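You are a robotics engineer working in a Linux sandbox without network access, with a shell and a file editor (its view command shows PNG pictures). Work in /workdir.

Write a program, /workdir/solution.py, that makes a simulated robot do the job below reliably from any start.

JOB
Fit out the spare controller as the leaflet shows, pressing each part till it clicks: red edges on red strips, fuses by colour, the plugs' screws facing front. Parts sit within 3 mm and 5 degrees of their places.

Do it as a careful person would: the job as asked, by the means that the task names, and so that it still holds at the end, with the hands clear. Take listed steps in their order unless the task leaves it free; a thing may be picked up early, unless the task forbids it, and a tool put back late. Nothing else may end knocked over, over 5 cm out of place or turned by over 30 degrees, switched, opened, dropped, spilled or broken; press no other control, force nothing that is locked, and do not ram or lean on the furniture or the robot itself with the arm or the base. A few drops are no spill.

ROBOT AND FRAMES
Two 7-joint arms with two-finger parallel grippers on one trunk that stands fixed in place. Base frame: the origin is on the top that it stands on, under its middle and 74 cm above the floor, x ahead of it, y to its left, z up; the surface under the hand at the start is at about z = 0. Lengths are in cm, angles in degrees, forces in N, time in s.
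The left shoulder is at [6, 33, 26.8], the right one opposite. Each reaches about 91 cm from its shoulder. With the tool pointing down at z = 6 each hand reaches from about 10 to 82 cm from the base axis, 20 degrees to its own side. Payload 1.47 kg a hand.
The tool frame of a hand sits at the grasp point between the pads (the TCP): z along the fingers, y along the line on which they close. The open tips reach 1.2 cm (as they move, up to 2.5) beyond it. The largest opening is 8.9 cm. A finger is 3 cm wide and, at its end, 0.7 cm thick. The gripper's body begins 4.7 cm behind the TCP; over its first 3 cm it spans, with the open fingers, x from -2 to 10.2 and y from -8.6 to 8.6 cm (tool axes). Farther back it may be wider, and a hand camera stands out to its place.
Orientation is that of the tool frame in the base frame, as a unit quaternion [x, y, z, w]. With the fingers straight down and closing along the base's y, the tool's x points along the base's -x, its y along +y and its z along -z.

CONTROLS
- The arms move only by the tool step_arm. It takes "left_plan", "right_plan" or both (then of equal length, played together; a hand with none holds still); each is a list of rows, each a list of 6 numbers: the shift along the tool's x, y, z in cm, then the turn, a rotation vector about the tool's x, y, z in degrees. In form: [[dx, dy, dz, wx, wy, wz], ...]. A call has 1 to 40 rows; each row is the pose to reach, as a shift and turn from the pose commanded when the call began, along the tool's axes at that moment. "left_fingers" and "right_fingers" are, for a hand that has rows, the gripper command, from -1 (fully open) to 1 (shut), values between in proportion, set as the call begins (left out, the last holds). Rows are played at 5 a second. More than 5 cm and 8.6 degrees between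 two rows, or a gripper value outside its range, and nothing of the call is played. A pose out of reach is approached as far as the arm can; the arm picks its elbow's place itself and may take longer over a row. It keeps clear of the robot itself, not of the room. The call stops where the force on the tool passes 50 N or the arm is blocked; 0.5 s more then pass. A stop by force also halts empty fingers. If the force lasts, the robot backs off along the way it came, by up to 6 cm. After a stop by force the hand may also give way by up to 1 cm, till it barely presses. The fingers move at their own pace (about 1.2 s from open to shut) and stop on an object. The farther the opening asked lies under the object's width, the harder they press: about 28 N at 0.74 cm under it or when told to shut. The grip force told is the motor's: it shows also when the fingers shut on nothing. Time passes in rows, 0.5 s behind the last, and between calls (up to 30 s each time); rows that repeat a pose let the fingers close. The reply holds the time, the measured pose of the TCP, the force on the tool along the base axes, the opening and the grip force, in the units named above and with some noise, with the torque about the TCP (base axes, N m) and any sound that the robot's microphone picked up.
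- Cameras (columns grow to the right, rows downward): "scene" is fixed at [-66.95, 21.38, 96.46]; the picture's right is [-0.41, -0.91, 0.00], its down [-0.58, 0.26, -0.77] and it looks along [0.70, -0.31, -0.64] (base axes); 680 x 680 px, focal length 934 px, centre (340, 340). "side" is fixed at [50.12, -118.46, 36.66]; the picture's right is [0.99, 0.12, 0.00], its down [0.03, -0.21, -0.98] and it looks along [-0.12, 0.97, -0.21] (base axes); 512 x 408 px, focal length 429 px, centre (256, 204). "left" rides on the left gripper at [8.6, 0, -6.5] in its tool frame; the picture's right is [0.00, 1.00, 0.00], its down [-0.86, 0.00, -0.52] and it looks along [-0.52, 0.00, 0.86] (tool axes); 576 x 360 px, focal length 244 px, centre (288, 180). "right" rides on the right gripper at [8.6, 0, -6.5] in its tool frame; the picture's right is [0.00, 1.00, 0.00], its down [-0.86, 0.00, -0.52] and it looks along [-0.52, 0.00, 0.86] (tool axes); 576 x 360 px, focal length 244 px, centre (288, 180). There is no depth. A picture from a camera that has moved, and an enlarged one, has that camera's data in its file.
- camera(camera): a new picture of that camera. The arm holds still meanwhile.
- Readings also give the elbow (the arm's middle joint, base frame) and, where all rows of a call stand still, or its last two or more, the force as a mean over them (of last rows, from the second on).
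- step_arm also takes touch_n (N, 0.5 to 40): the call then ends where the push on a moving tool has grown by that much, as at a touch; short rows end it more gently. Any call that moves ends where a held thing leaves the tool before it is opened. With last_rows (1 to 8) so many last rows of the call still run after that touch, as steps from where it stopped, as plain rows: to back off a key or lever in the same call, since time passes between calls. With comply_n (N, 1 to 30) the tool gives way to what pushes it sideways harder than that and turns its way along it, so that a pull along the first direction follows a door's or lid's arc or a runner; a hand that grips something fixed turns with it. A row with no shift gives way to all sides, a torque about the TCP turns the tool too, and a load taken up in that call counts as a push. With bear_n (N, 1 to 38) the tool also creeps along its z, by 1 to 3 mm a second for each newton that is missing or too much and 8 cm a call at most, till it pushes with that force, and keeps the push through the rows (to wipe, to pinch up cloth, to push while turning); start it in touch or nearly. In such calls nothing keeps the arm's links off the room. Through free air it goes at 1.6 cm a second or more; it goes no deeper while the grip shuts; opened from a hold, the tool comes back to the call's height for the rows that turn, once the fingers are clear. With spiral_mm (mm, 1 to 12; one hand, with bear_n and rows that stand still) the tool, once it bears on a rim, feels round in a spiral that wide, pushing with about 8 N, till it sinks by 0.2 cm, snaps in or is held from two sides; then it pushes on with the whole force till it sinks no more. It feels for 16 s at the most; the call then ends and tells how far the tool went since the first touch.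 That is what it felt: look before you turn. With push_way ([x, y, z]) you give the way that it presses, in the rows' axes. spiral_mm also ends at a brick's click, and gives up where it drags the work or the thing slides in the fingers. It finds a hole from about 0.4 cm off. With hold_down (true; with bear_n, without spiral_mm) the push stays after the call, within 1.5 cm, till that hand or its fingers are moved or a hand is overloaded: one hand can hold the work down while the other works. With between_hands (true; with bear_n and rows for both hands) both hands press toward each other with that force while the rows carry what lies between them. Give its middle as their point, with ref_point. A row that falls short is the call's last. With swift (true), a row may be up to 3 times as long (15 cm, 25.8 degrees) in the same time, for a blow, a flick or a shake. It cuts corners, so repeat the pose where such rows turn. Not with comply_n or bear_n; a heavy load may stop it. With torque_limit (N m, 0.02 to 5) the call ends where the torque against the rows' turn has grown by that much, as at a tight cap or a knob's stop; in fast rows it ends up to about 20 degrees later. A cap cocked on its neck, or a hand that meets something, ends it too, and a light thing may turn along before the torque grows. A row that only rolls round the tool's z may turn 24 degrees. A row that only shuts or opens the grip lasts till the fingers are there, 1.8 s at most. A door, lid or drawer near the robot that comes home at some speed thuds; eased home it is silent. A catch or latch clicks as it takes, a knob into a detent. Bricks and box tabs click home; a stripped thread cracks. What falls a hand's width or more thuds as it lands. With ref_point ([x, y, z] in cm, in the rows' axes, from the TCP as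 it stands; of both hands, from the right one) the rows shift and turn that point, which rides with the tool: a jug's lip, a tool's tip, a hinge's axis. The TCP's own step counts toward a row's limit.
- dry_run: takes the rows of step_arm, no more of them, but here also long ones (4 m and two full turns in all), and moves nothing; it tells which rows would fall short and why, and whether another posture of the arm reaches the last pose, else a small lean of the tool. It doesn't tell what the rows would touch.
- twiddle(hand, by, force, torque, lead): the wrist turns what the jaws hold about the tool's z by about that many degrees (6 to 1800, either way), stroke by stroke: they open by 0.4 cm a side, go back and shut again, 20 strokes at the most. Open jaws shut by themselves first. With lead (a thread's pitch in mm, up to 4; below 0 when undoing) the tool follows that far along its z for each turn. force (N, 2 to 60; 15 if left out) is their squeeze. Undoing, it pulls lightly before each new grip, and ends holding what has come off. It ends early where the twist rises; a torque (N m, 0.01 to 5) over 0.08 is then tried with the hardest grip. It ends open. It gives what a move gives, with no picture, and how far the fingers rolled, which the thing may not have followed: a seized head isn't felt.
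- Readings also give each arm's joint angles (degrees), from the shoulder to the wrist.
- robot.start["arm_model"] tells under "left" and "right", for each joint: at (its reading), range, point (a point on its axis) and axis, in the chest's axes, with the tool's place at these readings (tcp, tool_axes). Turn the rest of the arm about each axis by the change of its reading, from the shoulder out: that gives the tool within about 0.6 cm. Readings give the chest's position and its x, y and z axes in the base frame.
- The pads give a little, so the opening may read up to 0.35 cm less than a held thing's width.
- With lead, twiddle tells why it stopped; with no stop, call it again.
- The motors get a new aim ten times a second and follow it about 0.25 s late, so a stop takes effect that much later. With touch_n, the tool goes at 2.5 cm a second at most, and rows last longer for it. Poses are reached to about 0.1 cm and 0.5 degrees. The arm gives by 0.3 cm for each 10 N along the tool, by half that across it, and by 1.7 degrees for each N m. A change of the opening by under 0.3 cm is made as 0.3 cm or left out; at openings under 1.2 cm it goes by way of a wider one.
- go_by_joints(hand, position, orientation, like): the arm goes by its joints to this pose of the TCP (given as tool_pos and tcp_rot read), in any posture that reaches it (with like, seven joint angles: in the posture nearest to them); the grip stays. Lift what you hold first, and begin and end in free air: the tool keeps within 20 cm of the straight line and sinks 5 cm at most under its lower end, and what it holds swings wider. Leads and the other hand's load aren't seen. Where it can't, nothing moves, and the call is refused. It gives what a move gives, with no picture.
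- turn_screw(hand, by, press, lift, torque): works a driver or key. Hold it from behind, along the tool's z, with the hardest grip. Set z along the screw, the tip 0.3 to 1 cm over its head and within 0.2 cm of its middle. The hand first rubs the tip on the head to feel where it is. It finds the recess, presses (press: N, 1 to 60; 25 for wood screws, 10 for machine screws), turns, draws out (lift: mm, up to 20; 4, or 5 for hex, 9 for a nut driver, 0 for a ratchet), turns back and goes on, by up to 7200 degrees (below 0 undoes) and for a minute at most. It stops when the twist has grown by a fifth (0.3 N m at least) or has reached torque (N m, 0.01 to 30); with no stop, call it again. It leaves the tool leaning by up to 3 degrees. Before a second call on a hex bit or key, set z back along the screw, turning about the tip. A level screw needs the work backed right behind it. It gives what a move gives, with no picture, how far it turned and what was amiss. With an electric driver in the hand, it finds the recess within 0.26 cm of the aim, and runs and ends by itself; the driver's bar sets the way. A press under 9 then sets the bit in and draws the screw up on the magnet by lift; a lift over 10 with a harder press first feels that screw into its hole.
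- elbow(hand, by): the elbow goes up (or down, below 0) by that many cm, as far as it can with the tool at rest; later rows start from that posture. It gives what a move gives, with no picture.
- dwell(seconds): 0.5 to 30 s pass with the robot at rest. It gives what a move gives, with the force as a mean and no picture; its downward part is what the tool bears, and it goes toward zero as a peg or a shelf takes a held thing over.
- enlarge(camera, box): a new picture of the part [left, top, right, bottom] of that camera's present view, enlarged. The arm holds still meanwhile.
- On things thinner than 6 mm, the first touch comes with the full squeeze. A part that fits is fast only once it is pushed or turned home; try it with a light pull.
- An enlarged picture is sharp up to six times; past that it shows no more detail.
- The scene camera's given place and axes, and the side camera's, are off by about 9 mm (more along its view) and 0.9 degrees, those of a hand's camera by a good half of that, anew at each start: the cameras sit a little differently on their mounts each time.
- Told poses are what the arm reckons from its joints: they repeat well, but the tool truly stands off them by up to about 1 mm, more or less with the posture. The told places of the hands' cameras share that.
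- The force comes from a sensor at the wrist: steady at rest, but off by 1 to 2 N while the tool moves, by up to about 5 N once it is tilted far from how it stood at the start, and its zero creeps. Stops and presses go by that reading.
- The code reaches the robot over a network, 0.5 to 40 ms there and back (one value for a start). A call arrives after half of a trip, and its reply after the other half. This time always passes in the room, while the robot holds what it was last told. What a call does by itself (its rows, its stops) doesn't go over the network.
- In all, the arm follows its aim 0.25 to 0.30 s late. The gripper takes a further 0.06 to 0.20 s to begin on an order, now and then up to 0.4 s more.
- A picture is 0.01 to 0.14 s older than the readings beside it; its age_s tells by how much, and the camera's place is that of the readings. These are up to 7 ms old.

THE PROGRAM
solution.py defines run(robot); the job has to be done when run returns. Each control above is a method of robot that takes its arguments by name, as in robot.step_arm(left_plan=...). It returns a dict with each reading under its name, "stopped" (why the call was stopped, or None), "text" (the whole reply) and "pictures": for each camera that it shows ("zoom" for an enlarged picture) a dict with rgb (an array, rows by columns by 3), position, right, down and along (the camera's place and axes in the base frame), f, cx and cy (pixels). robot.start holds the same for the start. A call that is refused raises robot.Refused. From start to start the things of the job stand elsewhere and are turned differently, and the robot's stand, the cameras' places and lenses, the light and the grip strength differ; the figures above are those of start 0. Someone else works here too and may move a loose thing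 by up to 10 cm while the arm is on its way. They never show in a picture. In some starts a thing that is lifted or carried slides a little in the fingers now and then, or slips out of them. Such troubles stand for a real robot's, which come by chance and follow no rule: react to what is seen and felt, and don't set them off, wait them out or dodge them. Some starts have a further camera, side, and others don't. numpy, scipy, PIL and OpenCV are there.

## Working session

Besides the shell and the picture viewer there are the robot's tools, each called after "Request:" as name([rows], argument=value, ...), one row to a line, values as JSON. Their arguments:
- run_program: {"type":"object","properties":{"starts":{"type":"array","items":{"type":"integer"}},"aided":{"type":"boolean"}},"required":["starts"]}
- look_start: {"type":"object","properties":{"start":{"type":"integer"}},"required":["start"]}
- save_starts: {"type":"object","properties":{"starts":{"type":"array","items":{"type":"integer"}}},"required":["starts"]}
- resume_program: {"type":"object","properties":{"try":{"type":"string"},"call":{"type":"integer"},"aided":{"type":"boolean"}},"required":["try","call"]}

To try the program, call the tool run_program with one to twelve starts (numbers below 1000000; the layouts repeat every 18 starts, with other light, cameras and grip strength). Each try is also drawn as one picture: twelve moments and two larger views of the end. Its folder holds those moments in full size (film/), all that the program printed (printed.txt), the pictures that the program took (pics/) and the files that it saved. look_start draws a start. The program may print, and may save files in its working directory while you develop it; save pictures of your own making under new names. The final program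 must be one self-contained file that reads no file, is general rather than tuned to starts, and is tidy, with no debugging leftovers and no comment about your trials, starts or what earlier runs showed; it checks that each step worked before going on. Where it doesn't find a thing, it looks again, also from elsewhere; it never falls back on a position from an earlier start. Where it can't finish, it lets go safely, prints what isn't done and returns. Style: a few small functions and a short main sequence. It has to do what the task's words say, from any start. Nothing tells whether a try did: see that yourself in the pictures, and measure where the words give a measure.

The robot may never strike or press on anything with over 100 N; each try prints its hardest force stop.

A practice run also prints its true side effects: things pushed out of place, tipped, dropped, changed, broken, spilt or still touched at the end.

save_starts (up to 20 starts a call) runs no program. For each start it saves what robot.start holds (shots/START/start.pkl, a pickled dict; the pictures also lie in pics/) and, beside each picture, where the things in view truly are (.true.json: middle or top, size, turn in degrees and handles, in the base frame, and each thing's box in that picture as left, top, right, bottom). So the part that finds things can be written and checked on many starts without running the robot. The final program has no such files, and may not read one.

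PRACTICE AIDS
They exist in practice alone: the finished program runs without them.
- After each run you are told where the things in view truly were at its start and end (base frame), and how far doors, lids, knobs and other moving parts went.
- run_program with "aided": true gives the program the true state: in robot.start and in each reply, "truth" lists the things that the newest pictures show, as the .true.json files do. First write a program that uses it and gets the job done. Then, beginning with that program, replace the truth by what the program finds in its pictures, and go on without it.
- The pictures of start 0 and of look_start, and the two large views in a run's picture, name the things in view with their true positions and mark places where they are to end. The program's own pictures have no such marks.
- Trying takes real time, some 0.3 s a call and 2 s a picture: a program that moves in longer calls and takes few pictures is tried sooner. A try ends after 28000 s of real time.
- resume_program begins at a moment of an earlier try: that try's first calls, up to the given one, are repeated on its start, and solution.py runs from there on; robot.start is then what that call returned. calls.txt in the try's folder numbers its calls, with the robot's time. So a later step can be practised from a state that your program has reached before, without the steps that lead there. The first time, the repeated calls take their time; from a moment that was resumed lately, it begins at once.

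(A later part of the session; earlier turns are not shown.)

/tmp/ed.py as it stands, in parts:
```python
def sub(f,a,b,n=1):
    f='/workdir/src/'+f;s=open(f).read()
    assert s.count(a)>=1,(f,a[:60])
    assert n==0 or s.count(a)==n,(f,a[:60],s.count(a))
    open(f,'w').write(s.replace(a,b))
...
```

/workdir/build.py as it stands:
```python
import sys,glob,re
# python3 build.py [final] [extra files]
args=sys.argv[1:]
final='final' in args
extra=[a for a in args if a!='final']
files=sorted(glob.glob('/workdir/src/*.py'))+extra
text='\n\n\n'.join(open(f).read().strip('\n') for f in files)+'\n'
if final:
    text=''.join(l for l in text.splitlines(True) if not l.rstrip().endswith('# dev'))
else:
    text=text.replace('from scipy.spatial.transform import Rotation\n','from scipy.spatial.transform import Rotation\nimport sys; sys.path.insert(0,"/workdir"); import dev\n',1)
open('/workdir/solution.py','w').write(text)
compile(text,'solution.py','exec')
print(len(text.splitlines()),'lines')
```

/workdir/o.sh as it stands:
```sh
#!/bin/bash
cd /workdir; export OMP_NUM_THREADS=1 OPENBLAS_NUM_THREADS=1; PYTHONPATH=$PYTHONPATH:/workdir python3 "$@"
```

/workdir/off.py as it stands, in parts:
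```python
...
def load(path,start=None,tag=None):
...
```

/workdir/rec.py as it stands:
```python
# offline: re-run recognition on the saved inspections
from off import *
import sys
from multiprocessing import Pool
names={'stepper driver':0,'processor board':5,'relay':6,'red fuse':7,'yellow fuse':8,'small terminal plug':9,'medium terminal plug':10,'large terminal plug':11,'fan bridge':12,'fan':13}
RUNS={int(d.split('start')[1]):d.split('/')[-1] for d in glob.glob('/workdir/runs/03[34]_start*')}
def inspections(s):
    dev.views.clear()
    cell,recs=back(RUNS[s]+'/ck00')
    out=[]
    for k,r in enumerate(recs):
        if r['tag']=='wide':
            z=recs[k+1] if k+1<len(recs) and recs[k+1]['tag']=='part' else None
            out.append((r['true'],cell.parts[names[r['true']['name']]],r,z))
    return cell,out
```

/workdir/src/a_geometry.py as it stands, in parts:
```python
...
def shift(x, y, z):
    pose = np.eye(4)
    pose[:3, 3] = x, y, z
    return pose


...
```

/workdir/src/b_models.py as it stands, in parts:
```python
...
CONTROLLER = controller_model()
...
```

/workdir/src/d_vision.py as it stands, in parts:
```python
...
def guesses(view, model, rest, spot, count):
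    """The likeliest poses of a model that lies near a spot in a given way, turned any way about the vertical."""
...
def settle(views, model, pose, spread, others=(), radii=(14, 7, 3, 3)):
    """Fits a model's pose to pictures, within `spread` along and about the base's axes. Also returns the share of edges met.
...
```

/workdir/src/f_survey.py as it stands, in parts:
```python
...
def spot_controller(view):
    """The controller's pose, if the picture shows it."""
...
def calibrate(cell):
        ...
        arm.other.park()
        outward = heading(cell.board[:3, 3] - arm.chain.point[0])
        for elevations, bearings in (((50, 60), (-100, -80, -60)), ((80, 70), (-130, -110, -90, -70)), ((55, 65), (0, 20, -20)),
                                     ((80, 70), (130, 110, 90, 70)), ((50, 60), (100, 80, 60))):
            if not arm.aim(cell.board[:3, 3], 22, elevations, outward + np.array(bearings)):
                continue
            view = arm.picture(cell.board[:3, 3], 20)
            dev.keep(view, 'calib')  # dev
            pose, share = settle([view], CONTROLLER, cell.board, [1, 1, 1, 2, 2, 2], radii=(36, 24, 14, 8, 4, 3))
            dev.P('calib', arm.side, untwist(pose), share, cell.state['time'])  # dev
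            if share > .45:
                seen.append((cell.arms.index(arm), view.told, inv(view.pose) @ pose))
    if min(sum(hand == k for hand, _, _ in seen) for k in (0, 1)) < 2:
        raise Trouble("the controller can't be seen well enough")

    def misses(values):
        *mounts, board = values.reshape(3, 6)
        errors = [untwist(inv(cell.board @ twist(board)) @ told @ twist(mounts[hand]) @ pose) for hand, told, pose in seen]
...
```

```bash
cd /workdir && sed -n 255,276p src/c_arm.py; cat ed.py; for r in 039_start39 039_start24; do echo "## $r"; grep -e '^facing' -e '^watch' -e '^inspect' -e '^TROUBLE' -e '^FITTED' runs/$r/dbg.txt | cut -c1-150 | head -70; done; ls runs | tail -20
```

```text
        corners = np.r_[(middle - half) * frame, (middle + half) * frame].round().astype(int).tolist()
        return View(self.cell.call("enlarge", camera=self.side, box=corners)["pictures"]["zoom"], self)

    def picture(self, target=None, width=None):
        """A picture from this hand; with a target, enlarged to show `width` cm round it."""
        if target is None:
            return View(self.cell.call("camera", camera=self.side)["pictures"][self.side], self)
        lens = self.cell.start["pictures"][self.side]
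        x, y, depth = carry(inv(self.pose @ CAMERA @ self.mount), np.array(target, float))
        scale = lens["f"] / depth / np.array(lens["rgb"].shape[1::-1])
        return self.enlarged(.5 + scale * [x, y], width * scale[1])

    def aim(self, target, distance, elevations, bearings=range(0, 360, 30), rolls=(0,), drawback=lambda camera: 0):
        """Points the camera at a target. A bearing is the way it looks, seen from above; the first elevation is preferred.

        `drawback` adds to the cost of a camera's pose. False if the hand can't get there.
        """
        angles = list(itertools.product(elevations, bearings, rolls))
        cameras = [shift(*target) @ turn("z", bearing + 90) @ turn("x", 90 + elevation) @ shift(0, 0, -distance) @ turn("z", roll)
                   for elevation, bearing, roll in angles]
        costs = [abs(angle[0] - elevations[0]) / 8 + drawback(camera) for angle, camera in zip(angles, cameras)]
        return any(self.travel(posture) for _, _, posture in self.options(cameras @ inv(CAMERA @ self.mount), costs)[:8])
def sub(f,a,b,n=1):
    f='/workdir/src/'+f;s=open(f).read()
    assert s.count(a)>=1,(f,a[:60])
    assert n==0 or s.count(a)==n,(f,a[:60],s.count(a))
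    open(f,'w').write(s.replace(a,b))
def between(f,a,b,new):
    f='/workdir/src/'+f;s=open(f).read()
    i=s.index(a);j=s.index(b,i) if b else len(s)
    open(f,'w').write(s[:i]+new+s[j:])
## 039_start39
inspect right [ 35.9 -24.    1. ] fan bridge quality 0.13 t=81 False
inspect right [ 34.3 -28.2   1. ] fan bridge quality 0.01 t=91 False
inspect right [ 55.2 -55.1   1. ] fan bridge quality 0.00 t=101 False
inspect right [ 37.4 -29.9   1. ] fan bridge quality 0.00 t=112 False
inspect right [ 36.1 -17.1   1. ] fan bridge quality 0.12 t=121 False
inspect right [ 40.7 -30.3   1. ] fan bridge quality 0.06 t=130 False
inspect right [ 34.4 -30.2   1. ] fan bridge quality 0.01 t=139 False
inspect right [ 35.9 -32.3   1. ] fan bridge quality 0.00 t=149 False
inspect right [ 78.6 -28.    1. ] fan bridge quality 0.70 t=162 False
inspect right [ 46.3 -19.9   1. ] stepper driver 1 quality 0.69 t=178 False
facing stepper driver 1 2 False 0.552
facing stepper driver 1 1 False 0.320
watch True hidden 0.24 own 0.24 bearing 150
facing stepper driver 1 2 True 0.685
facing stepper driver 1 2 True 0.716
FITTED stepper driver 1 True t=295
inspect right [ 29.8 -13.1   1. ] stepper driver 2 quality 0.61 t=312 False
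facing stepper driver 2 2 False 1.388
facing stepper driver 2 1 False 0.223
watch True hidden 0.34 own 0.19 bearing 125
facing stepper driver 2 2 True 0.491
facing stepper driver 2 2 True 0.596
FITTED stepper driver 2 True t=400
inspect right [ 25.8 -25.3   1. ] stepper driver 3 quality 0.73 t=417 False
facing stepper driver 3 2 False 1.280
TROUBLE stepper driver 3 test drop t=487
inspect right [ 50.2 -29.7   1. ] stepper driver 3 quality 0.73 t=498 False
facing stepper driver 3 2 False 1.059
facing stepper driver 3 1 False 0.309
watch True hidden 0.26 own 0.26 bearing -150
facing stepper driver 3 2 True 0.594
facing stepper driver 3 2 True 0.595
FITTED stepper driver 3 True t=601
inspect left [18.4 -1.7  1. ] stepper driver 4 quality 0.78 t=623 False
TROUBLE stepper driver 4 the stepper driver 4 slipped out of the fingers t=663
inspect right [47.6 -6.2  1. ] stepper driver 4 quality 0.73 t=690 False
TROUBLE stepper driver 4 the fingers missed the stepper driver 4 t=727
inspect right [47.5 -6.4  1. ] stepper driver 4 quality 0.70 t=742 False
inspect right [23.7  5.8  1. ] stepper driver 4 quality 0.68 t=798 False
facing stepper driver 4 2 False 0.979
facing stepper driver 4 1 False 0.371
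watch True hidden 0.24 own 0.25 bearing 150
facing stepper driver 4 2 True 0.700
facing stepper driver 4 2 True 0.645
FITTED stepper driver 4 True t=934
TROUBLE stepper driver 5 the stepper driver 5 is nowhere to be found t=1000
TROUBLE stepper driver 5 the stepper driver 5 is nowhere to be found t=1065
TROUBLE stepper driver 5 the stepper driver 5 is nowhere to be found t=1138
TROUBLE stepper driver 5 the stepper driver 5 is nowhere to be found t=1205
TROUBLE stepper driver 5 the stepper driver 5 is nowhere to be found t=1274
TROUBLE stepper driver 5 the stepper driver 5 is nowhere to be found t=1344
TROUBLE stepper driver 5 the stepper driver 5 is nowhere to be found t=1418
TROUBLE GIVEN UP the stepper driver 5 could not be handled
inspect right [ 41.3 -19.1   1. ] fan quality 0.07 t=1435 False
inspect right [ 57.7 -37.2   1. ] fan quality 0.75 t=1454 False
inspect right [36.9 -7.6  1. ] processor board quality 0.84 t=1472 False
TROUBLE processor board test drop t=1510
inspect right [ 45.9 -11.8   1. ] processor board quality 0.83 t=1526 False
TROUBLE processor board the hands find no way to pass the processor board t=1560
inspect right [21.   6.1  1. ] processor board quality 0.72 t=1586 False
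facing processor board 2 False 3.447
facing processor board 1 False 4.193
watch True hidden 0.10 own 0.00 bearing 30
facing processor board 2 True 6.283
facing processor board 2 True 6.310
FITTED processor board True t=1693
inspect left [26.3 -3.9  1. ] relay quality 0.76 t=1714 False
TROUBLE relay test drop t=1774
inspect right [ 78.2 -57.3   1. ] relay quality 0.09 t=1794 False
inspect right [ 83.4 -61.7   1. ] relay quality 0.12 t=1815 False
## 039_start24
inspect right [ 30.3 -19.5   1. ] fan bridge quality 0.14 t=82 False
inspect right [ 27.8 -22.3   1. ] fan bridge quality 0.00 t=94 False
inspect right [ 67.5 -16.9   1. ] fan bridge quality 0.77 t=111 False
inspect right [ 34.3 -31.2   1. ] stepper driver 1 quality 0.74 t=128 False
facing stepper driver 1 2 False 0.807
facing stepper driver 1 1 False 0.324
watch True hidden 0.15 own 0.26 bearing -1
facing stepper driver 1 2 True 0.843
facing stepper driver 1 2 True 0.897
FITTED stepper driver 1 True t=225
inspect left [ 18.1 -13.7   1. ] stepper driver 2 quality 0.69 t=244 False
inspect right [26.9  2.5  1. ] stepper driver 2 quality 0.70 t=303 False
TROUBLE stepper driver 2 the stepper driver 2 slipped out of the fingers t=338
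inspect left [17.6 -0.9  1. ] stepper driver 2 quality 0.91 t=357 False
facing stepper driver 2 2 False 1.198
facing stepper driver 2 1 False 0.386
watch True hidden 0.10 own 0.28 bearing 1
facing stepper driver 2 2 True 0.729
facing stepper driver 2 2 True 0.906
FITTED stepper driver 2 True t=498
inspect right [ 49.9 -15.6   1. ] stepper driver 3 quality 0.78 t=513 False
facing stepper driver 3 2 False 1.322
TROUBLE stepper driver 3 test drop t=577
inspect right [ 3.7 15.4  1. ] stepper driver 3 quality 0.73 t=605 False
facing stepper driver 3 2 False 1.093
facing stepper driver 3 1 False 0.362
watch True hidden 0.28 own 0.26 bearing -31
facing stepper driver 3 2 True 0.813
facing stepper driver 3 2 True 0.728
FITTED stepper driver 3 True t=704
inspect right [15.9 12.1  1. ] stepper driver 4 quality 0.62 t=722 False
facing stepper driver 4 2 False 0.656
facing stepper driver 4 1 False 0.398
watch True hidden 0.31 own 0.26 bearing -124
facing stepper driver 4 2 True 0.715
facing stepper driver 4 2 True 0.672
FITTED stepper driver 4 True t=825
inspect right [ 31.6 -39.7   1. ] stepper driver 5 quality 0.71 t=848 False
facing stepper driver 5 2 False 1.344
TROUBLE stepper driver 5 test drop t=923
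TROUBLE stepper driver 5 the stepper driver 5 is nowhere to be found t=997
TROUBLE stepper driver 5 the stepper driver 5 is nowhere to be found t=1060
TROUBLE stepper driver 5 the stepper driver 5 is nowhere to be found t=1125
TROUBLE stepper driver 5 the stepper driver 5 is nowhere to be found t=1202
TROUBLE stepper driver 5 the stepper driver 5 is nowhere to be found t=1284
TROUBLE stepper driver 5 the stepper driver 5 is nowhere to be found t=1364
TROUBLE GIVEN UP the stepper driver 5 could not be handled
inspect right [ 34.  -11.6   1. ] fan quality 0.21 t=1380 False
inspect right [6.5 6.6 1. ] processor board quality 0.84 t=1400 False
inspect right [24.3  3.1  1. ] processor board quality 0.84 t=1444 False
TROUBLE processor board test drop t=1479
TROUBLE processor board the fingers met something beside the processor board t=1539
TROUBLE processor board the fingers met something beside the processor board t=1594
TROUBLE processor board the fingers met something beside the processor board t=1649
TROUBLE processor board the fingers met something beside the processor board t=1697
TROUBLE processor board the fingers met something beside the processor board t=1747
TROUBLE processor board the fingers met something beside the processor board t=1801
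TROUBLE GIVEN UP the processor board could not be handled
inspect right [24.6 18.7  1. ] relay quality 0.83 t=1817 False
TROUBLE relay test drop t=1881
inspect left [ 20.1 -21.9   1. ] relay quality 0.87 t=1904 False
inspect right [21.   8.6  1. ] relay quality 0.82 t=1969 False
watch True hidden 0.00 own 0.00 bearing -29
FITTED relay True t=2047
inspect right [ 47.4 -47.9   1. ] red fuse quality 0.74 t=2065 False
TROUBLE red fuse test drop t=2089
inspect left [ 20.2 -30.    1. ] red fuse quality 0.92 t=2119 False
watch True hidden 0.45 own 0.00 bearing 54
FITTED red fuse True t=2202
inspect right [ 47.  -29.8   1. ] yellow fuse quality 0.78 t=2219 False
035_start15
035_start6
035_start7
035_start8
036_start13
037_start13
038_start19
038_start21
038_start22
038_start23
038_start27
038_start28
038_start29
038_start30
038_start32
038_start34
038_start35
039_start24
039_start25
039_start39
```

```bash
cd /workdir && grep -h '^facing' runs/039_*/dbg.txt | sed -e 's/driver [0-9]/driver/' | awk '{k=$2" "$3" "$(NF-2)" "$(NF-1); v=$NF; if(!(k in mn)||v<mn[k])mn[k]=v; if(!(k in mx)||v>mx[k])mx[k]=v; n[k]++} END{for(k in mn) print k, n[k], mn[k], mx[k]}' | sort; for r in 039_start39 039_start24; do echo "## $r"; grep -e '^inspect' -e '^TROUBLE' -e '^FITTED' runs/$r/dbg.txt | cut -c1-150 | tail -45; done; cat exp/e41.py; cat drops.py
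```

```text
3-pole plug 1 False 1 0.043 0.043
3-pole plug 2 False 1 0.163 0.163
3-pole plug 2 True 2 0.030 0.093
4-pole plug 1 False 1 0.122 0.122
4-pole plug 2 False 2 0.519 0.540
4-pole plug 2 True 2 0.139 0.150
6-pole plug 1 False 1 0.145 0.145
6-pole plug 2 False 2 0.584 1.283
6-pole plug 2 True 2 0.218 0.389
processor board 1 False 1 4.193 4.193
processor board 2 False 1 3.447 3.447
processor board 2 True 2 6.283 6.310
stepper driver 1 False 8 0.223 0.398
stepper driver 2 False 11 0.552 1.388
stepper driver 2 True 16 0.491 0.906
## 039_start39
TROUBLE 4-pole plug test drop t=3692
TROUBLE 4-pole plug no hand can get at the 4-pole plug t=3706
TROUBLE 4-pole plug no hand can get at the 4-pole plug t=3743
TROUBLE 4-pole plug no hand can get at the 4-pole plug t=3780
TROUBLE 4-pole plug no hand can get at the 4-pole plug t=3817
TROUBLE 4-pole plug no hand can get at the 4-pole plug t=3854
TROUBLE 4-pole plug no hand can get at the 4-pole plug t=3891
TROUBLE GIVEN UP the 4-pole plug could not be handled
inspect right [ 50.7 -15.6   1. ] 6-pole plug quality 0.77 t=3934 False
TROUBLE 6-pole plug test drop t=4011
TROUBLE 6-pole plug the 6-pole plug is no longer where it was t=4054
inspect right [24.4  6.5  1. ] 6-pole plug quality 0.79 t=4138 False
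FITTED 6-pole plug True t=4271
inspect right [ 35.4 -29.4   1. ] fan bridge quality 0.06 t=4288 False
inspect right [ 34.9 -23.8   1. ] fan bridge quality 0.14 t=4304 False
inspect right [ 33.9 -26.6   1. ] fan bridge quality 0.08 t=4322 False
inspect right [ 35.3 -18.    1. ] fan bridge quality 0.09 t=4337 False
inspect right [ 37.6 -30.5   1. ] fan bridge quality 0.04 t=4355 False
inspect right [ 32.7 -28.9   1. ] fan bridge quality 0.00 t=4371 False
inspect right [ 80.1 -30.    1. ] fan bridge quality 0.71 t=4388 False
TROUBLE fan bridge test drop t=4419
inspect right [ 39.2 -29.7   1. ] fan bridge quality 0.35 t=4429 False
inspect right [ 33.1 -23.    1. ] fan bridge quality 0.32 t=4447 False
inspect right [ 36.2 -28.7   1. ] fan bridge quality 0.40 t=4464 False
inspect right [ 36.4 -26.4   1. ] fan bridge quality 0.34 t=4480 False
inspect right [ 35.3 -21.7   1. ] fan bridge quality 0.27 t=4501 False
inspect right [ 40.6 -24.7   1. ] fan bridge quality 0.33 t=4523 False
inspect right [ 55.2 -55.    1. ] fan bridge quality 0.00 t=4539 False
inspect right [ 50.4 -90.8   1. ] fan bridge quality 0.04 t=4556 False
inspect right [ 35.7 -31.5   1. ] fan bridge quality 0.38 t=4576 False
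inspect right [ 43.6 -23.9   1. ] fan bridge quality 0.22 t=4594 False
inspect right [ 30.7 -24.2   1. ] fan bridge quality 0.32 t=4613 False
inspect right [ 31.1 -27.7   1. ] fan bridge quality 0.41 t=4631 False
inspect right [ 35.2 -28.5   1. ] fan bridge quality 0.36 t=4649 False
inspect right [ 28.5 -25.2   1. ] fan bridge quality 0.44 t=4667 False
TROUBLE fan bridge the fan bridge is no longer where it was t=4701
inspect right [ 36.  -28.8   1. ] fan bridge quality 0.35 t=4713 False
inspect right [ 36.  -28.8   1. ] fan bridge quality 0.55 t=4713 True
inspect right [17.5 18.1  1. ] fan bridge quality 0.79 t=4781 False
FITTED fan bridge True t=4839
inspect right [ 57.6 -37.3   1. ] fan quality 0.78 t=4856 False
TROUBLE fan test drop t=4882
inspect right [ 41.1 -18.8   1. ] fan quality 0.22 t=4894 False
inspect right [ 51.3 -16.1   1. ] fan quality 0.77 t=4904 False
FITTED fan True t=4983
## 039_start24
TROUBLE fan bridge the fingers missed the fan bridge t=3888
inspect right [36.3 -7.3  1. ] fan bridge quality 0.78 t=3901 False
TROUBLE fan bridge the fingers missed the fan bridge t=3926
inspect right [36.8 -7.7  1. ] fan bridge quality 0.79 t=3940 False
TROUBLE fan bridge the fingers missed the fan bridge t=3968
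inspect right [37.3 -8.   1. ] fan bridge quality 0.80 t=3982 False
TROUBLE fan bridge the fingers missed the fan bridge t=4008
inspect right [ 32.2 -13.4   1. ] fan bridge quality 0.81 t=4020 False
TROUBLE fan bridge the fingers missed the fan bridge t=4047
TROUBLE GIVEN UP the fan bridge could not be handled
inspect right [ 63.1 -38.8   1. ] fan quality 0.77 t=4062 False
TROUBLE fan test drop t=4100
inspect right [ 18.7 -12.6   1. ] fan quality 0.30 t=4190 False
inspect right [ 34.3 -11.9   1. ] processor board quality 0.22 t=4208 False
inspect right [ 37.6 -77.8   1. ] processor board quality 0.00 t=4230 False
inspect left [-25.2   8.1   1. ] fan quality 0.26 t=4260 False
inspect right [ 37.  -75.9   1. ] processor board quality 0.08 t=4284 False
inspect right [ 27.1 -66.    1. ] processor board quality 0.08 t=4303 False
inspect right [ 34.2 -72.8   1. ] processor board quality 0.00 t=4321 False
inspect right [ 35.4 -77.4   1. ] processor board quality 0.00 t=4339 False
inspect left [-18.5  17.5   1. ] fan quality 0.13 t=4365 False
inspect right [ 25.4 -23.3   1. ] fan quality 0.06 t=4388 False
inspect right [-14.9 -24.    1. ] processor board quality 0.01 t=4410 False
inspect right [ 19.7 -59.3   1. ] processor board quality 0.00 t=4458 False
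inspect right [ 38.2 -21.7   1. ] fan quality 0.14 t=4504 False
inspect left [25.  -8.4  1. ] fan quality 0.11 t=4534 False
inspect right [ 41.8 -15.    1. ] processor board quality 0.02 t=4558 False
inspect right [ 33.4 -26.8   1. ] processor board quality 0.28 t=4641 False
inspect right [ 21.7 -60.2   1. ] processor board quality 0.00 t=4728 False
inspect right [31.7 -9.5  1. ] fan quality 0.13 t=4750 False
TROUBLE fan the fan is nowhere to be found t=4797
inspect left [ 18.7 -12.7   1. ] fan quality 0.33 t=4848 False
inspect left [ 18.7 -12.7   1. ] fan quality 0.77 t=4848 True
TROUBLE fan the fan slipped out of the fingers t=4895
inspect left [ 16.  -10.2   1. ] fan quality 0.69 t=4950 False
TROUBLE fan the hands find no way to pass the fan t=4987
inspect right [24.2  3.   1. ] fan quality 0.77 t=5043 False
TROUBLE fan the hands find no way to pass the fan t=5072
inspect right [24.   3.2  1. ] fan quality 0.80 t=5126 False
FITTED fan False t=5250
TROUBLE fan the fan didn't click t=5250
inspect right [23.9  2.2  1. ] fan quality 0.83 t=5368 False
FITTED fan False t=5454
TROUBLE fan the fan didn't click t=5454
TROUBLE GIVEN UP the fan could not be handled
_rng=np.random.default_rng(5)
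def install(cell, part):
    arm=pick(cell, part)
    k=cell.parts.index(part)
    if not cell.setbacks and k not in (0,1,3):
        for _,goal,q in fitting_ways(arm,part,arm.held):
            if arm.go(q): break
        rng=np.random.default_rng(int(abs(cell.board[0,3])*1e4)+k)
        p=carry(cell.board,np.r_[rng.uniform([-6,-4],[6,4]),0])
        arm.move(shift(*(p-arm.pose[:3,3])[:2],3)@arm.target)
        arm.part=None;arm.fingers(FULL_OPENING);cell.expect(part,p)
        raise Trouble('test drop')
    fit_part(arm)
_persist=persist
def persist(step,cell,part):
    try: _persist(step,cell,part)
    except Trouble as t:
        dev.P('TROUBLE GIVEN UP',t);clear_hands(cell)
from off import *
from rec import names
def cases(run):
    dev.views.clear()
    cell,recs=back(run+'/ck00');out=[];refs=[];last=None
    for k,r in enumerate(recs):
        if r['tag']=='ref':
            refs=(refs+[r])[-2:];last=None
        if r['tag']=='again' and last!=r['part']:
            pair=[r]+[x for x in recs[k+1:k+2] if x['tag']=='again' and abs(x['told']-r['told']).max()>1]
            last=r['part'];out.append((r['part'],refs,pair))
    return cell,out
def truth(r):
    t=r['truth'];return t['things'] if isinstance(t,dict) else t
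def setup(cell,r):
    for p,f in zip(cell.parts,r['fitted']): p.fitted=f
if __name__=='__main__':
    allc={}
    for run in sys.argv[1:]:
        cell,cs=cases(run);pickle.dump(cs,open(f'v/drops_{run}.pkl','wb'));ims=[]
        for name,refs,pair in cs:
            setup(cell,pair[0])
            loose=[x for x in truth(pair[0]) if cell.off_controller(np.array(x['centre']))<2 and (x.get('tilt',0)>8 or abs((x['yaw']-untwist(cell.board)[5]+45)%90-45)>4)]
            print(run,name,len(pair),[(x['name'],carry(inv(cell.board),np.array(x['centre'],float)).round(1).tolist(),x.get('tilt')) for x in loose])
            if not loose: continue
            row=[]
            for e,r in zip(refs,pair):
                e=view_of(cell,e);v=view_of(cell,r);v.blank_unchanged(e)
                im=v.rgb.copy();im[v.bench]//=3
                cv2.putText(im,name,(110,20),0,.6,(255,255,0),1);row.append(im[:,100:476])
            ims+=row+[row[0]*0]*(2-len(row))
        ims+=[ims[0]*0]*(-len(ims)%4)
        dev.img(f'v/drops_{run}.png',np.vstack([np.hstack(ims[k:k+4]) for k in range(0,len(ims),4)]))
```

```bash
cd /workdir && cp -r src /tmp/src_039 && python3 - <<'E'
from ed import *
sub('f_survey.py','''            pose, share = settle([view], CONTROLLER, cell.board, [1, 1, 1, 2, 2, 2], radii=(36, 24, 14, 8, 4, 3))
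''','''            offset = guesses(view, CONTROLLER, np.eye(4), cell.board[:3, 3], 1)[0] - cell.board
            pose, share = settle([view], CONTROLLER, shift(*offset[:3, 3]) @ cell.board, [1, 1, 1, 2, 2, 2], radii=(24, 14, 8, 4, 3, 3))
''')
E
cat > calchk.py <<'E'
from off import *
import os
for run in sys.argv[1:]:
    cell,V,d=load('runs/'+run,tag='calib')
    board=d['board']
    if board is None: print(run,'no board');continue
    # use the first estimate if the survey pictures are there
    _,S,_=load('runs/'+run,tag='survey')
    for v in S: v.arm.mount=np.eye(4)
    b=next(x for x in (spot_controller(v) for v in S[::5]) if x is not None)
    out=[]
    for v in V:
        v.arm.mount=np.eye(4)
        off=guesses(v,CONTROLLER,np.eye(4),b[:3,3],1)[0]-b
        p,s=settle([v],CONTROLLER,shift(*off[:3,3])@b,[1,1,1,2,2,2],radii=(24,14,8,4,3,3))
        out.append('%.2f(%.1f)'%(s,norm(off[:3,3])))
    print(run,' '.join(out),flush=True)
E
./o.sh calchk.py 039_start25 039_start24 039_start39 038_start19 038_start21 038_start22 038_start27 038_start32 038_start35 2>&1 | tail -12
```

```text
039_start25 0.79(2.3) 0.77(2.1) 0.85(1.5) 0.78(2.1) 0.82(1.9) 0.84(0.9) 0.81(1.3) 0.81(3.2) 0.83(3.1) 0.29(6.3)
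039_start24 0.85(0.9) 0.88(0.9) 0.84(0.9) 0.85(0.9) 0.88(1.2) 0.83(0.0) 0.81(0.0) 0.85(0.9) 0.83(1.3) 0.85(1.6)
./o.sh: line 2:  6859 Killed                     PYTHONPATH=$PYTHONPATH:/workdir python3 "$@"
```

```bash
cd /workdir && python3 build.py && df -h /workdir | tail -1 && du -sh runs
```

```text
1686 lines
/dev/vda        252G  8.8G   73G  11% /
7.2G	runs
```

Request:
run_program(starts=[40,41,42,43,44,45,38,37])

```text
start 40: the program ran to its end; ended at 2374 s after 1334 calls; force stops 1, the hardest at 50 N; side effects: none; picture: runs/040_start40/film.png
truly, at the start (base frame, cm): stepper driver middle [46.0, -17.2, 0.7], turned -6.0 degrees; stepper driver middle [22.1, -28.4, 0.7], turned 136.0 degrees; stepper driver middle [31.3, 22.8, 0.7], turned -65.0 degrees; stepper driver middle [34.7, -4.1, 0.7], turned -78.0 degrees; stepper driver middle [6.7, -20.4, 0.7], turned 134.0 degrees; processor board middle [40.7, -9.8, 0.7], turned 159.0 degrees; relay middle [14.0, 0.4, 0.9], turned -118.0 degrees; red fuse middle [50.4, -48.2, 0.2], turned -42.0 degrees; yellow fuse middle [47.2, -26.3, 0.2], turned 135.0 degrees; small terminal plug middle [45.1, -24.8, 1.1], turned -60.0 degrees; medium terminal plug middle [40.0, -29.4, 0.7], turned 29.0 degrees; large terminal plug middle [51.5, -22.9, 0.7], turned 54.0 degrees; fan bridge middle [38.8, -40.8, 2.2], turned -65.0 degrees; fan middle [66.2, -28.0, 0.8], turned 65.0 degrees; controller leaflet middle [49.0, 3.0, 13.3], turned -43.0 degrees; fuse holder middle [53.0, -38.2, 0.6], turned -45.0 degrees
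truly, at the end (base frame, cm): stepper driver middle [33.9, -20.7, 2.6], turned -46.0 degrees; stepper driver middle [27.9, -14.8, 2.6], turned -45.0 degrees; stepper driver middle [31.9, -18.7, 2.7], turned -45.0 degrees; stepper driver middle [25.9, -12.8, 2.6], turned -45.0 degrees; stepper driver middle [29.9, -16.7, 2.6], turned -45.0 degrees; processor board middle [22.7, -16.3, 2.1], turned -45.0 degrees; relay middle [27.1, -20.7, 3.0], turned 136.0 degrees; red fuse middle [29.8, -23.4, 2.4], turned 135.0 degrees; yellow fuse middle [31.7, -25.4, 2.4], turned -45.0 degrees; small terminal plug middle [28.9, -9.8, 2.4], turned -46.0 degrees; medium terminal plug middle [32.3, -13.2, 2.4], turned -46.0 degrees; large terminal plug middle [36.4, -17.3, 2.4], turned -45.0 degrees; fan bridge middle [29.9, -16.7, 3.4], turned -45.0 degrees; fan middle [29.9, -16.7, 5.8], turned 135.0 degrees; controller leaflet middle [49.0, 3.0, 13.3], turned -43.0 degrees
stepper driver 5: the stepper driver 5 is no longer where it was
relay: the relay slipped out of the fingers
red fuse: the red fuse slipped out of the fingers
red fuse: the red fuse slipped out of the fingers

start 41: the program ran to its end; ended at 1892 s after 1024 calls; force stops 0; side effects: none; picture: runs/040_start41/film.png
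truly, at the start (base frame, cm): stepper driver middle [30.3, 8.8, 0.7], turned 111.0 degrees; stepper driver middle [30.4, 1.4, 0.7], turned -35.0 degrees; stepper driver middle [24.7, 25.7, 0.7], turned 80.0 degrees; stepper driver middle [46.5, 18.0, 0.7], turned -19.0 degrees; stepper driver middle [27.3, 19.7, 0.7], turned 171.0 degrees; processor board middle [39.5, 28.7, 0.7], turned -144.0 degrees; relay middle [32.4, 13.9, 0.9], turned -31.0 degrees; red fuse middle [29.7, -46.1, 1.4], turned -79.0 degrees; yellow fuse middle [28.9, -42.2, 1.4], turned -79.0 degrees; small terminal plug middle [17.5, -28.4, 1.1], turned -98.0 degrees; medium terminal plug middle [17.2, -14.3, 1.1], turned -73.0 degrees; large terminal plug middle [32.9, -27.9, 1.1], turned -99.0 degrees; fan bridge middle [52.3, -42.4, 2.2], turned 133.0 degrees; fan middle [36.7, -51.2, 0.8], turned 121.0 degrees; controller leaflet middle [53.6, -9.3, 13.3], turned -90.0 degrees; fuse holder middle [29.3, -44.1, 0.6], turned -79.0 degrees
truly, at the end (base frame, cm): stepper driver middle [29.3, -13.0, 2.6], turned -90.0 degrees; stepper driver middle [29.3, -7.4, 2.6], turned -90.0 degrees; stepper driver middle [29.3, -18.6, 2.6], turned -90.0 degrees; stepper driver middle [29.3, -10.2, 2.6], turned -90.0 degrees; stepper driver middle [29.3, -15.8, 2.6], turned -89.0 degrees; processor board middle [24.5, -7.6, 2.1], turned -90.0 degrees; relay middle [24.5, -13.8, 3.0], turned 90.0 degrees; red fuse middle [24.5, -17.6, 2.4], turned -90.0 degrees; yellow fuse middle [24.5, -20.4, 2.4], turned -90.0 degrees; small terminal plug middle [33.5, -7.4, 2.4], turned -89.0 degrees; medium terminal plug middle [33.5, -12.2, 2.4], turned -90.0 degrees; large terminal plug middle [33.5,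 -18.0, 2.4], turned -90.0 degrees; fan bridge middle [29.3, -13.0, 3.4], turned -90.0 degrees; fan middle [29.3, -13.0, 5.8], turned 180.0 degrees; whale rib middle [19.5, 46.7, 5.1], turned 0.0 degrees; fuse holder middle [29.3, -44.1, 0.6], turned -79.0 degrees
stepper driver 4: the stepper driver 4 is no longer where it was

start 42: the program ran to its end; ended at 2326 s after 1259 calls; force stops 0; side effects: none; picture: runs/040_start42/film.png
truly, at the start (base frame, cm): stepper driver middle [18.6, -13.4, 0.7], turned -145.0 degrees; stepper driver middle [3.9, 15.9, 0.7], turned -121.0 degrees; stepper driver middle [16.8, -0.9, 0.7], turned -7.0 degrees; stepper driver middle [34.8, -31.4, 0.7], turned 175.0 degrees; stepper driver middle [50.4, -15.4, 0.7], turned -155.0 degrees; processor board middle [6.0, 6.4, 0.7], turned -153.0 degrees; relay middle [24.7, 18.3, 0.9], turned -135.0 degrees; red fuse middle [46.8, -48.2, 1.4], turned -75.0 degrees; yellow fuse middle [47.2, -30.1, 0.2], turned -19.0 degrees; small terminal plug middle [50.5, -28.2, 1.1], turned -72.0 degrees; medium terminal plug middle [44.3, -25.1, 1.1], turned -10.0 degrees; large terminal plug middle [42.8, -34.8, 1.1], turned -55.0 degrees; fan bridge middle [67.6, -16.9, 2.2], turned -131.0 degrees; fan middle [63.0, -38.7, 0.8], turned 84.0 degrees; controller leaflet middle [51.2, 4.7, 13.3], turned -42.0 degrees; fuse holder middle [46.2, -46.3, 0.6], turned -75.0 degrees
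truly, at the end (base frame, cm): stepper driver middle [31.9, -18.7, 2.6], turned -45.0 degrees; stepper driver middle [33.9, -20.7, 2.6], turned -45.0 degrees; stepper driver middle [29.9, -16.7, 2.6], turned -45.0 degrees; stepper driver middle [26.0, -12.8, 2.6], turned -45.0 degrees; stepper driver middle [27.9, -14.8, 2.6], turned -45.0 degrees; processor board middle [22.7, -16.3, 2.1], turned -45.0 degrees; relay middle [27.1, -20.7, 3.0], turned -45.0 degrees; red fuse middle [29.8, -23.4, 2.4], turned -46.0 degrees; yellow fuse middle [31.7, -25.4, 2.4], turned 135.0 degrees; small terminal plug middle [28.9, -9.8, 2.4], turned -45.0 degrees; medium terminal plug middle [32.3, -13.2, 2.4], turned -45.0 degrees; large terminal plug middle [36.4, -17.3, 2.4], turned -45.0 degrees; fan bridge middle [29.9, -16.7, 3.4], turned -45.0 degrees; fan middle [29.9, -16.7, 5.8], turned 135.0 degrees; fuse holder middle [46.2, -46.3, 0.6], turned -75.0 degrees; controller leaflet middle [51.2, 4.7, 13.3], turned -42.0 degrees
stepper driver 1: the fingers missed the stepper driver 1
stepper driver 1: the stepper driver 1 is caught
stepper driver 3: the stepper driver 3 is caught
stepper driver 3: the fingers missed the stepper driver 3

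start 43: the program ran to its end; ended at 2365 s after 1233 calls; force stops 0; side effects: none; picture: runs/040_start43/film.png
truly, at the start (base frame, cm): stepper driver middle [21.7, 25.0, 0.7], turned 123.0 degrees; stepper driver middle [26.7, -2.5, 0.7], turned 117.0 degrees; stepper driver middle [8.3, 21.6, 0.7], turned -66.0 degrees; stepper driver middle [8.5, 8.9, 0.7], turned 144.0 degrees; stepper driver middle [28.3, -22.0, 0.7], turned -167.0 degrees; processor board middle [24.9, 29.7, 0.7], turned 178.0 degrees; relay middle [31.6, 10.5, 0.9], turned -124.0 degrees; red fuse middle [19.8, -39.8, 0.2], turned -82.0 degrees; yellow fuse middle [20.7, -32.1, 1.4], turned -113.0 degrees; small terminal plug middle [27.8, -12.3, 1.1], turned -105.0 degrees; medium terminal plug middle [21.9, -19.3, 0.7], turned 62.0 degrees; large terminal plug middle [13.4, -18.2, 1.1], turned -73.0 degrees; fan bridge middle [42.4, -35.3, 2.2], turned 174.0 degrees; fan middle [30.8, -47.0, 0.8], turned -136.0 degrees; controller leaflet middle [49.0, -2.8, 13.3], turned -92.0 degrees; fuse holder middle [19.9, -33.9, 0.6], turned -113.0 degrees
truly, at the end (base frame, cm): stepper driver middle [19.3, -8.6, 2.6], turned -90.0 degrees; stepper driver middle [19.3, 2.6, 2.6], turned -90.0 degrees; stepper driver middle [19.3, -3.0, 2.6], turned -89.0 degrees; stepper driver middle [19.3, -0.2, 2.6], turned -90.0 degrees; stepper driver middle [19.3, -5.8, 2.6], turned -90.0 degrees; processor board middle [14.5, 2.4, 2.1], turned -90.0 degrees; relay middle [14.5, -3.8, 3.0], turned -90.0 degrees; red fuse middle [14.5, -7.6, 2.4], turned -90.0 degrees; yellow fuse middle [14.5, -10.4, 2.4], turned -90.0 degrees; small terminal plug middle [23.5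, 2.6, 2.4], turned -90.0 degrees; medium terminal plug middle [23.5, -2.2, 2.4], turned -90.0 degrees; large terminal plug middle [23.5, -8.0, 2.4], turned -90.0 degrees; fan bridge middle [19.3, -3.0, 3.4], turned -90.0 degrees; fan middle [19.3, -3.0, 5.8], turned 0.0 degrees; fuse holder middle [19.9, -33.9, 0.6], turned -113.0 degrees; belt idler middle [19.2, -53.5, 0.6], turned -90.0 degrees
stepper driver 1: the fingers missed the stepper driver 1
stepper driver 2: the stepper driver 2 slipped out of the fingers
stepper driver 3: the stepper driver 3 isn't where it should be in the fingers
6-pole plug: the hand finds no way to the seat of the 6-pole plug

start 44: the program ran to its end; ended at 2407 s after 1381 calls; force stops 0; side effects: none; picture: runs/040_start44/film.png
truly, at the start (base frame, cm): stepper driver middle [31.0, 14.4, 0.7], turned -90.0 degrees; stepper driver middle [31.7, 5.8, 0.7], turned -146.0 degrees; stepper driver middle [41.3, -7.4, 0.7], turned -157.0 degrees; stepper driver middle [42.2, 16.6, 0.7], turned -115.0 degrees; stepper driver middle [42.9, 28.6, 0.7], turned -49.0 degrees; processor board middle [38.5, 4.7, 0.7], turned 4.0 degrees; relay middle [34.2, 21.1, 0.9], turned -105.0 degrees; red fuse middle [18.8, -49.4, 0.2], turned 16.0 degrees; yellow fuse middle [42.1, -31.8, 0.2], turned 78.0 degrees; small terminal plug middle [34.5, -28.9, 1.1], turned -101.0 degrees; medium terminal plug middle [39.4, -25.4, 1.1], turned -116.0 degrees; large terminal plug middle [42.2, -14.8, 0.7], turned -107.0 degrees; fan bridge middle [28.1, -18.0, 2.2], turned 174.0 degrees; fan middle [14.3, -24.1, 0.8], turned 20.0 degrees; controller leaflet middle [57.4, -13.0, 13.3], turned -90.0 degrees; fuse holder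 middle [30.5, -44.5, 0.6], turned -90.0 degrees
truly, at the end (base frame, cm): stepper driver middle [29.3, -13.0, 2.6], turned -90.0 degrees; stepper driver middle [29.3, -7.4, 2.6], turned -90.0 degrees; stepper driver middle [29.3, -10.2, 2.6], turned -90.0 degrees; stepper driver middle [29.3, -15.8, 2.6], turned -90.0 degrees; stepper driver middle [29.3, -18.6, 2.6], turned -90.0 degrees; processor board middle [24.5, -7.6, 2.1], turned -90.0 degrees; relay middle [24.5, -13.8, 3.0], turned 91.0 degrees; red fuse middle [24.5, -17.6, 2.4], turned 90.0 degrees; yellow fuse middle [24.5, -20.4, 2.4], turned 90.0 degrees; small terminal plug middle [33.5, -7.4, 2.4], turned -90.0 degrees; medium terminal plug middle [33.5, -12.2, 2.4], turned -91.0 degrees; large terminal plug middle [33.5, -18.0, 2.4], turned -91.0 degrees; fan bridge middle [29.3, -13.0, 3.4], turned -90.0 degrees; fan middle [29.3, -13.0, 5.8], turned 0.0 degrees; fuse holder middle [30.5, -44.5, 0.6], turned -90.0 degrees; tail fluke middle [28.8, 53.5, 1.7], turned 0.0 degrees
processor board: the processor board didn't click
processor board: the processor board doesn't go into its socket
processor board: the processor board didn't click
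red fuse: the right arm met something on its way
red fuse: the red fuse slipped out of the fingers
yellow fuse: the other hand missed the yellow fuse

start 45: the program ran to its end; ended at 1904 s after 1076 calls; force stops 0; side effects: none; picture: runs/040_start45/film.png
truly, at the start (base frame, cm): stepper driver middle [24.0, 27.7, 0.7], turned 140.0 degrees; stepper driver middle [19.8, -8.4, 0.7], turned 150.0 degrees; stepper driver middle [32.6, 3.3, 0.7], turned 109.0 degrees; stepper driver middle [37.4, 5.8, 0.7], turned -81.0 degrees; stepper driver middle [16.2, 3.5, 0.7], turned -169.0 degrees; processor board middle [41.0, 12.5, 0.7], turned 17.0 degrees; relay middle [41.2, 0.3, 0.9], turned -106.0 degrees; red fuse middle [43.3, -57.9, 0.2], turned -128.0 degrees; yellow fuse middle [23.6, -32.0, 1.4], turned -116.0 degrees; small terminal plug middle [32.6, -37.6, 1.1], turned -94.0 degrees; medium terminal plug middle [18.8, -16.9, 1.1], turned -77.0 degrees; large terminal plug middle [38.8, -25.7, 0.7], turned -121.0 degrees; fan bridge middle [39.8, -40.4, 2.2], turned 99.0 degrees; fan middle [14.8, -41.2, 0.8], turned -33.0 degrees; spacer middle [28.8, -68.9, 0.5], turned -90.0 degrees; belt idler middle [29.2, -63.5, 0.6], turned -90.0 degrees
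truly, at the end (base frame, cm): stepper driver middle [29.3, -18.6, 2.6], turned -90.0 degrees; stepper driver middle [29.3, -10.2, 2.6], turned -90.0 degrees; stepper driver middle [29.3, -15.8, 2.6], turned -89.0 degrees; stepper driver middle [29.3, -7.4, 2.6], turned -90.0 degrees; stepper driver middle [29.3, -13.0, 2.6], turned -89.0 degrees; processor board middle [24.5, -7.6, 2.1], turned -90.0 degrees; relay middle [24.5, -13.8, 3.0], turned 89.0 degrees; red fuse middle [24.5, -17.6, 2.4], turned -90.0 degrees; yellow fuse middle [24.5, -20.4, 2.4], turned -91.0 degrees; small terminal plug middle [33.5, -7.4, 2.4], turned -91.0 degrees; medium terminal plug middle [33.5, -12.2, 2.4], turned -90.0 degrees; large terminal plug middle [33.5, -18.0, 2.4], turned -90.0 degrees; fan bridge middle [29.3, -13.0, 3.4], turned 90.0 degrees; fan middle [29.3, -13.0, 5.8], turned 0.0 degrees; whale rib middle [19.5, 46.7, 5.1], turned 0.0 degrees; fuse holder middle [22.8, -33.8, 0.6], turned -116.0 degrees
stepper driver 3: the stepper driver 3 is no longer where it was

start 38: the program ran to its end; ended at 2381 s after 1227 calls; force stops 1, the hardest at 50 N; side effects: none; picture: runs/040_start38/film.png
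truly, at the start (base frame, cm): stepper driver middle [28.8, -2.8, 0.7], turned 42.0 degrees; stepper driver middle [25.4, 26.1, 0.7], turned 37.0 degrees; stepper driver middle [31.3, 1.9, 0.7], turned -27.0 degrees; stepper driver middle [1.8, -19.0, 0.7], turned -169.0 degrees; stepper driver middle [21.7, -21.1, 0.8], turned 16.0 degrees; processor board middle [43.1, -14.9, 0.7], turned -86.0 degrees; relay middle [17.6, -0.8, 0.9], turned -29.0 degrees; red fuse middle [52.3, -44.4, 0.2], turned 108.0 degrees; yellow fuse middle [56.0, -29.9, 1.4], turned -41.0 degrees; small terminal plug middle [48.1, -23.5, 1.1], turned -66.0 degrees; medium terminal plug middle [37.2, -23.2, 0.7], turned -110.0 degrees; large terminal plug middle [32.9, -27.7, 1.1], turned -43.0 degrees; fan bridge middle [67.1, -16.7, 2.2], turned 118.0 degrees; fan middle [29.0, -42.8, 0.8], turned -40.0 degrees; fuse holder middle [57.5, -31.3, 0.6], turned -41.0 degrees; controller leaflet middle [46.3, 8.1, 13.3], turned -43.0 degrees
truly, at the end (base frame, cm): stepper driver middle [28.3, -15.2, 2.6], turned -45.0 degrees; stepper driver middle [30.3, -17.2, 2.6], turned -44.0 degrees; stepper driver middle [24.4, -11.3, 2.6], turned -45.0 degrees; stepper driver middle [1.8, -19.0, 0.7], turned -169.0 degrees; stepper driver middle [22.4, -9.2, 2.6], turned -45.0 degrees; processor board middle [19.1, -12.8, 2.1], turned -45.0 degrees; relay middle [23.5, -17.2, 3.0], turned 136.0 degrees; red fuse middle [26.2, -19.9, 2.4], turned 135.0 degrees; yellow fuse middle [28.2, -21.8, 2.4], turned -45.0 degrees; small terminal plug middle [25.4, -6.3, 2.4], turned -45.0 degrees; medium terminal plug middle [28.8, -9.7, 2.4], turned -45.0 degrees; large terminal plug middle [32.9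, -13.8, 2.4], turned -45.0 degrees; fan bridge middle [26.4, -13.2, 3.4], turned 135.0 degrees; fan middle [26.4, -13.2, 5.8], turned 45.0 degrees; controller leaflet middle [46.3, 8.1, 13.3], turned -43.0 degrees
stepper driver 2: the stepper driver 2 is no longer where it was
stepper driver 4: the stepper driver 4 slipped out of the fingers
stepper driver 4: the stepper driver 4 is no longer where it was
4-pole plug: the 4-pole plug slipped out of the fingers

start 37: the program ran to its end; ended at 1868 s after 1054 calls; force stops 1, the hardest at 50 N; side effects: none; picture: runs/040_start37/film.png
truly, at the start (base frame, cm): stepper driver middle [46.1, -13.1, 0.7], turned -71.0 degrees; stepper driver middle [45.3, 15.1, 0.7], turned -48.0 degrees; stepper driver middle [36.6, 12.2, 0.7], turned -99.0 degrees; stepper driver middle [17.3, -12.1, 0.7], turned -55.0 degrees; stepper driver middle [35.2, 7.0, 0.7], turned -11.0 degrees; processor board middle [24.3, 9.2, 0.7], turned -134.0 degrees; relay middle [39.7, -16.8, 0.9], turned -10.0 degrees; red fuse middle [38.5, -57.3, 0.2], turned 4.0 degrees; yellow fuse middle [25.5, -38.9, 0.2], turned -42.0 degrees; small terminal plug middle [33.0, -33.5, 0.7], turned -148.0 degrees; medium terminal plug middle [27.9, -26.4, 0.7], turned 28.0 degrees; large terminal plug middle [23.2, -29.0, 1.1], turned -90.0 degrees; fan bridge middle [40.2, -31.3, 2.2], turned -85.0 degrees; fan middle [22.1, -48.5, 0.8], turned 104.0 degrees; controller leaflet middle [60.8, -8.0, 13.3], turned -95.0 degrees; fuse holder middle [30.5, -44.5, 0.6], turned -90.0 degrees
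truly, at the end (base frame, cm): stepper driver middle [29.3, -10.2, 2.6], turned -90.0 degrees; stepper driver middle [29.3, -18.6, 2.6], turned -90.0 degrees; stepper driver middle [29.3, -13.0, 2.6], turned -90.0 degrees; stepper driver middle [29.3, -7.4, 2.6], turned -90.0 degrees; stepper driver middle [29.3, -15.8, 2.6], turned -90.0 degrees; processor board middle [24.5, -7.6, 2.1], turned -90.0 degrees; relay middle [24.5, -13.8, 3.0], turned 91.0 degrees; red fuse middle [24.5, -17.6, 2.4], turned -90.0 degrees; yellow fuse middle [24.5, -20.4, 2.4], turned 90.0 degrees; small terminal plug middle [33.5, -7.4, 2.4], turned -90.0 degrees; medium terminal plug middle [33.5, -12.2, 2.4], turned -90.0 degrees; large terminal plug middle [33.5, -18.0, 2.4], turned -90.0 degrees; fan bridge middle [29.3, -13.0, 3.4], turned -90.0 degrees; fan middle [29.3, -13.0, 5.8], turned -90.0 degrees; whale rib middle [19.5, 46.7, 5.1], turned 0.0 degrees; fuse holder middle [30.5, -44.5, 0.6], turned -90.0 degrees
red fuse: the red fuse is no longer where it was
```

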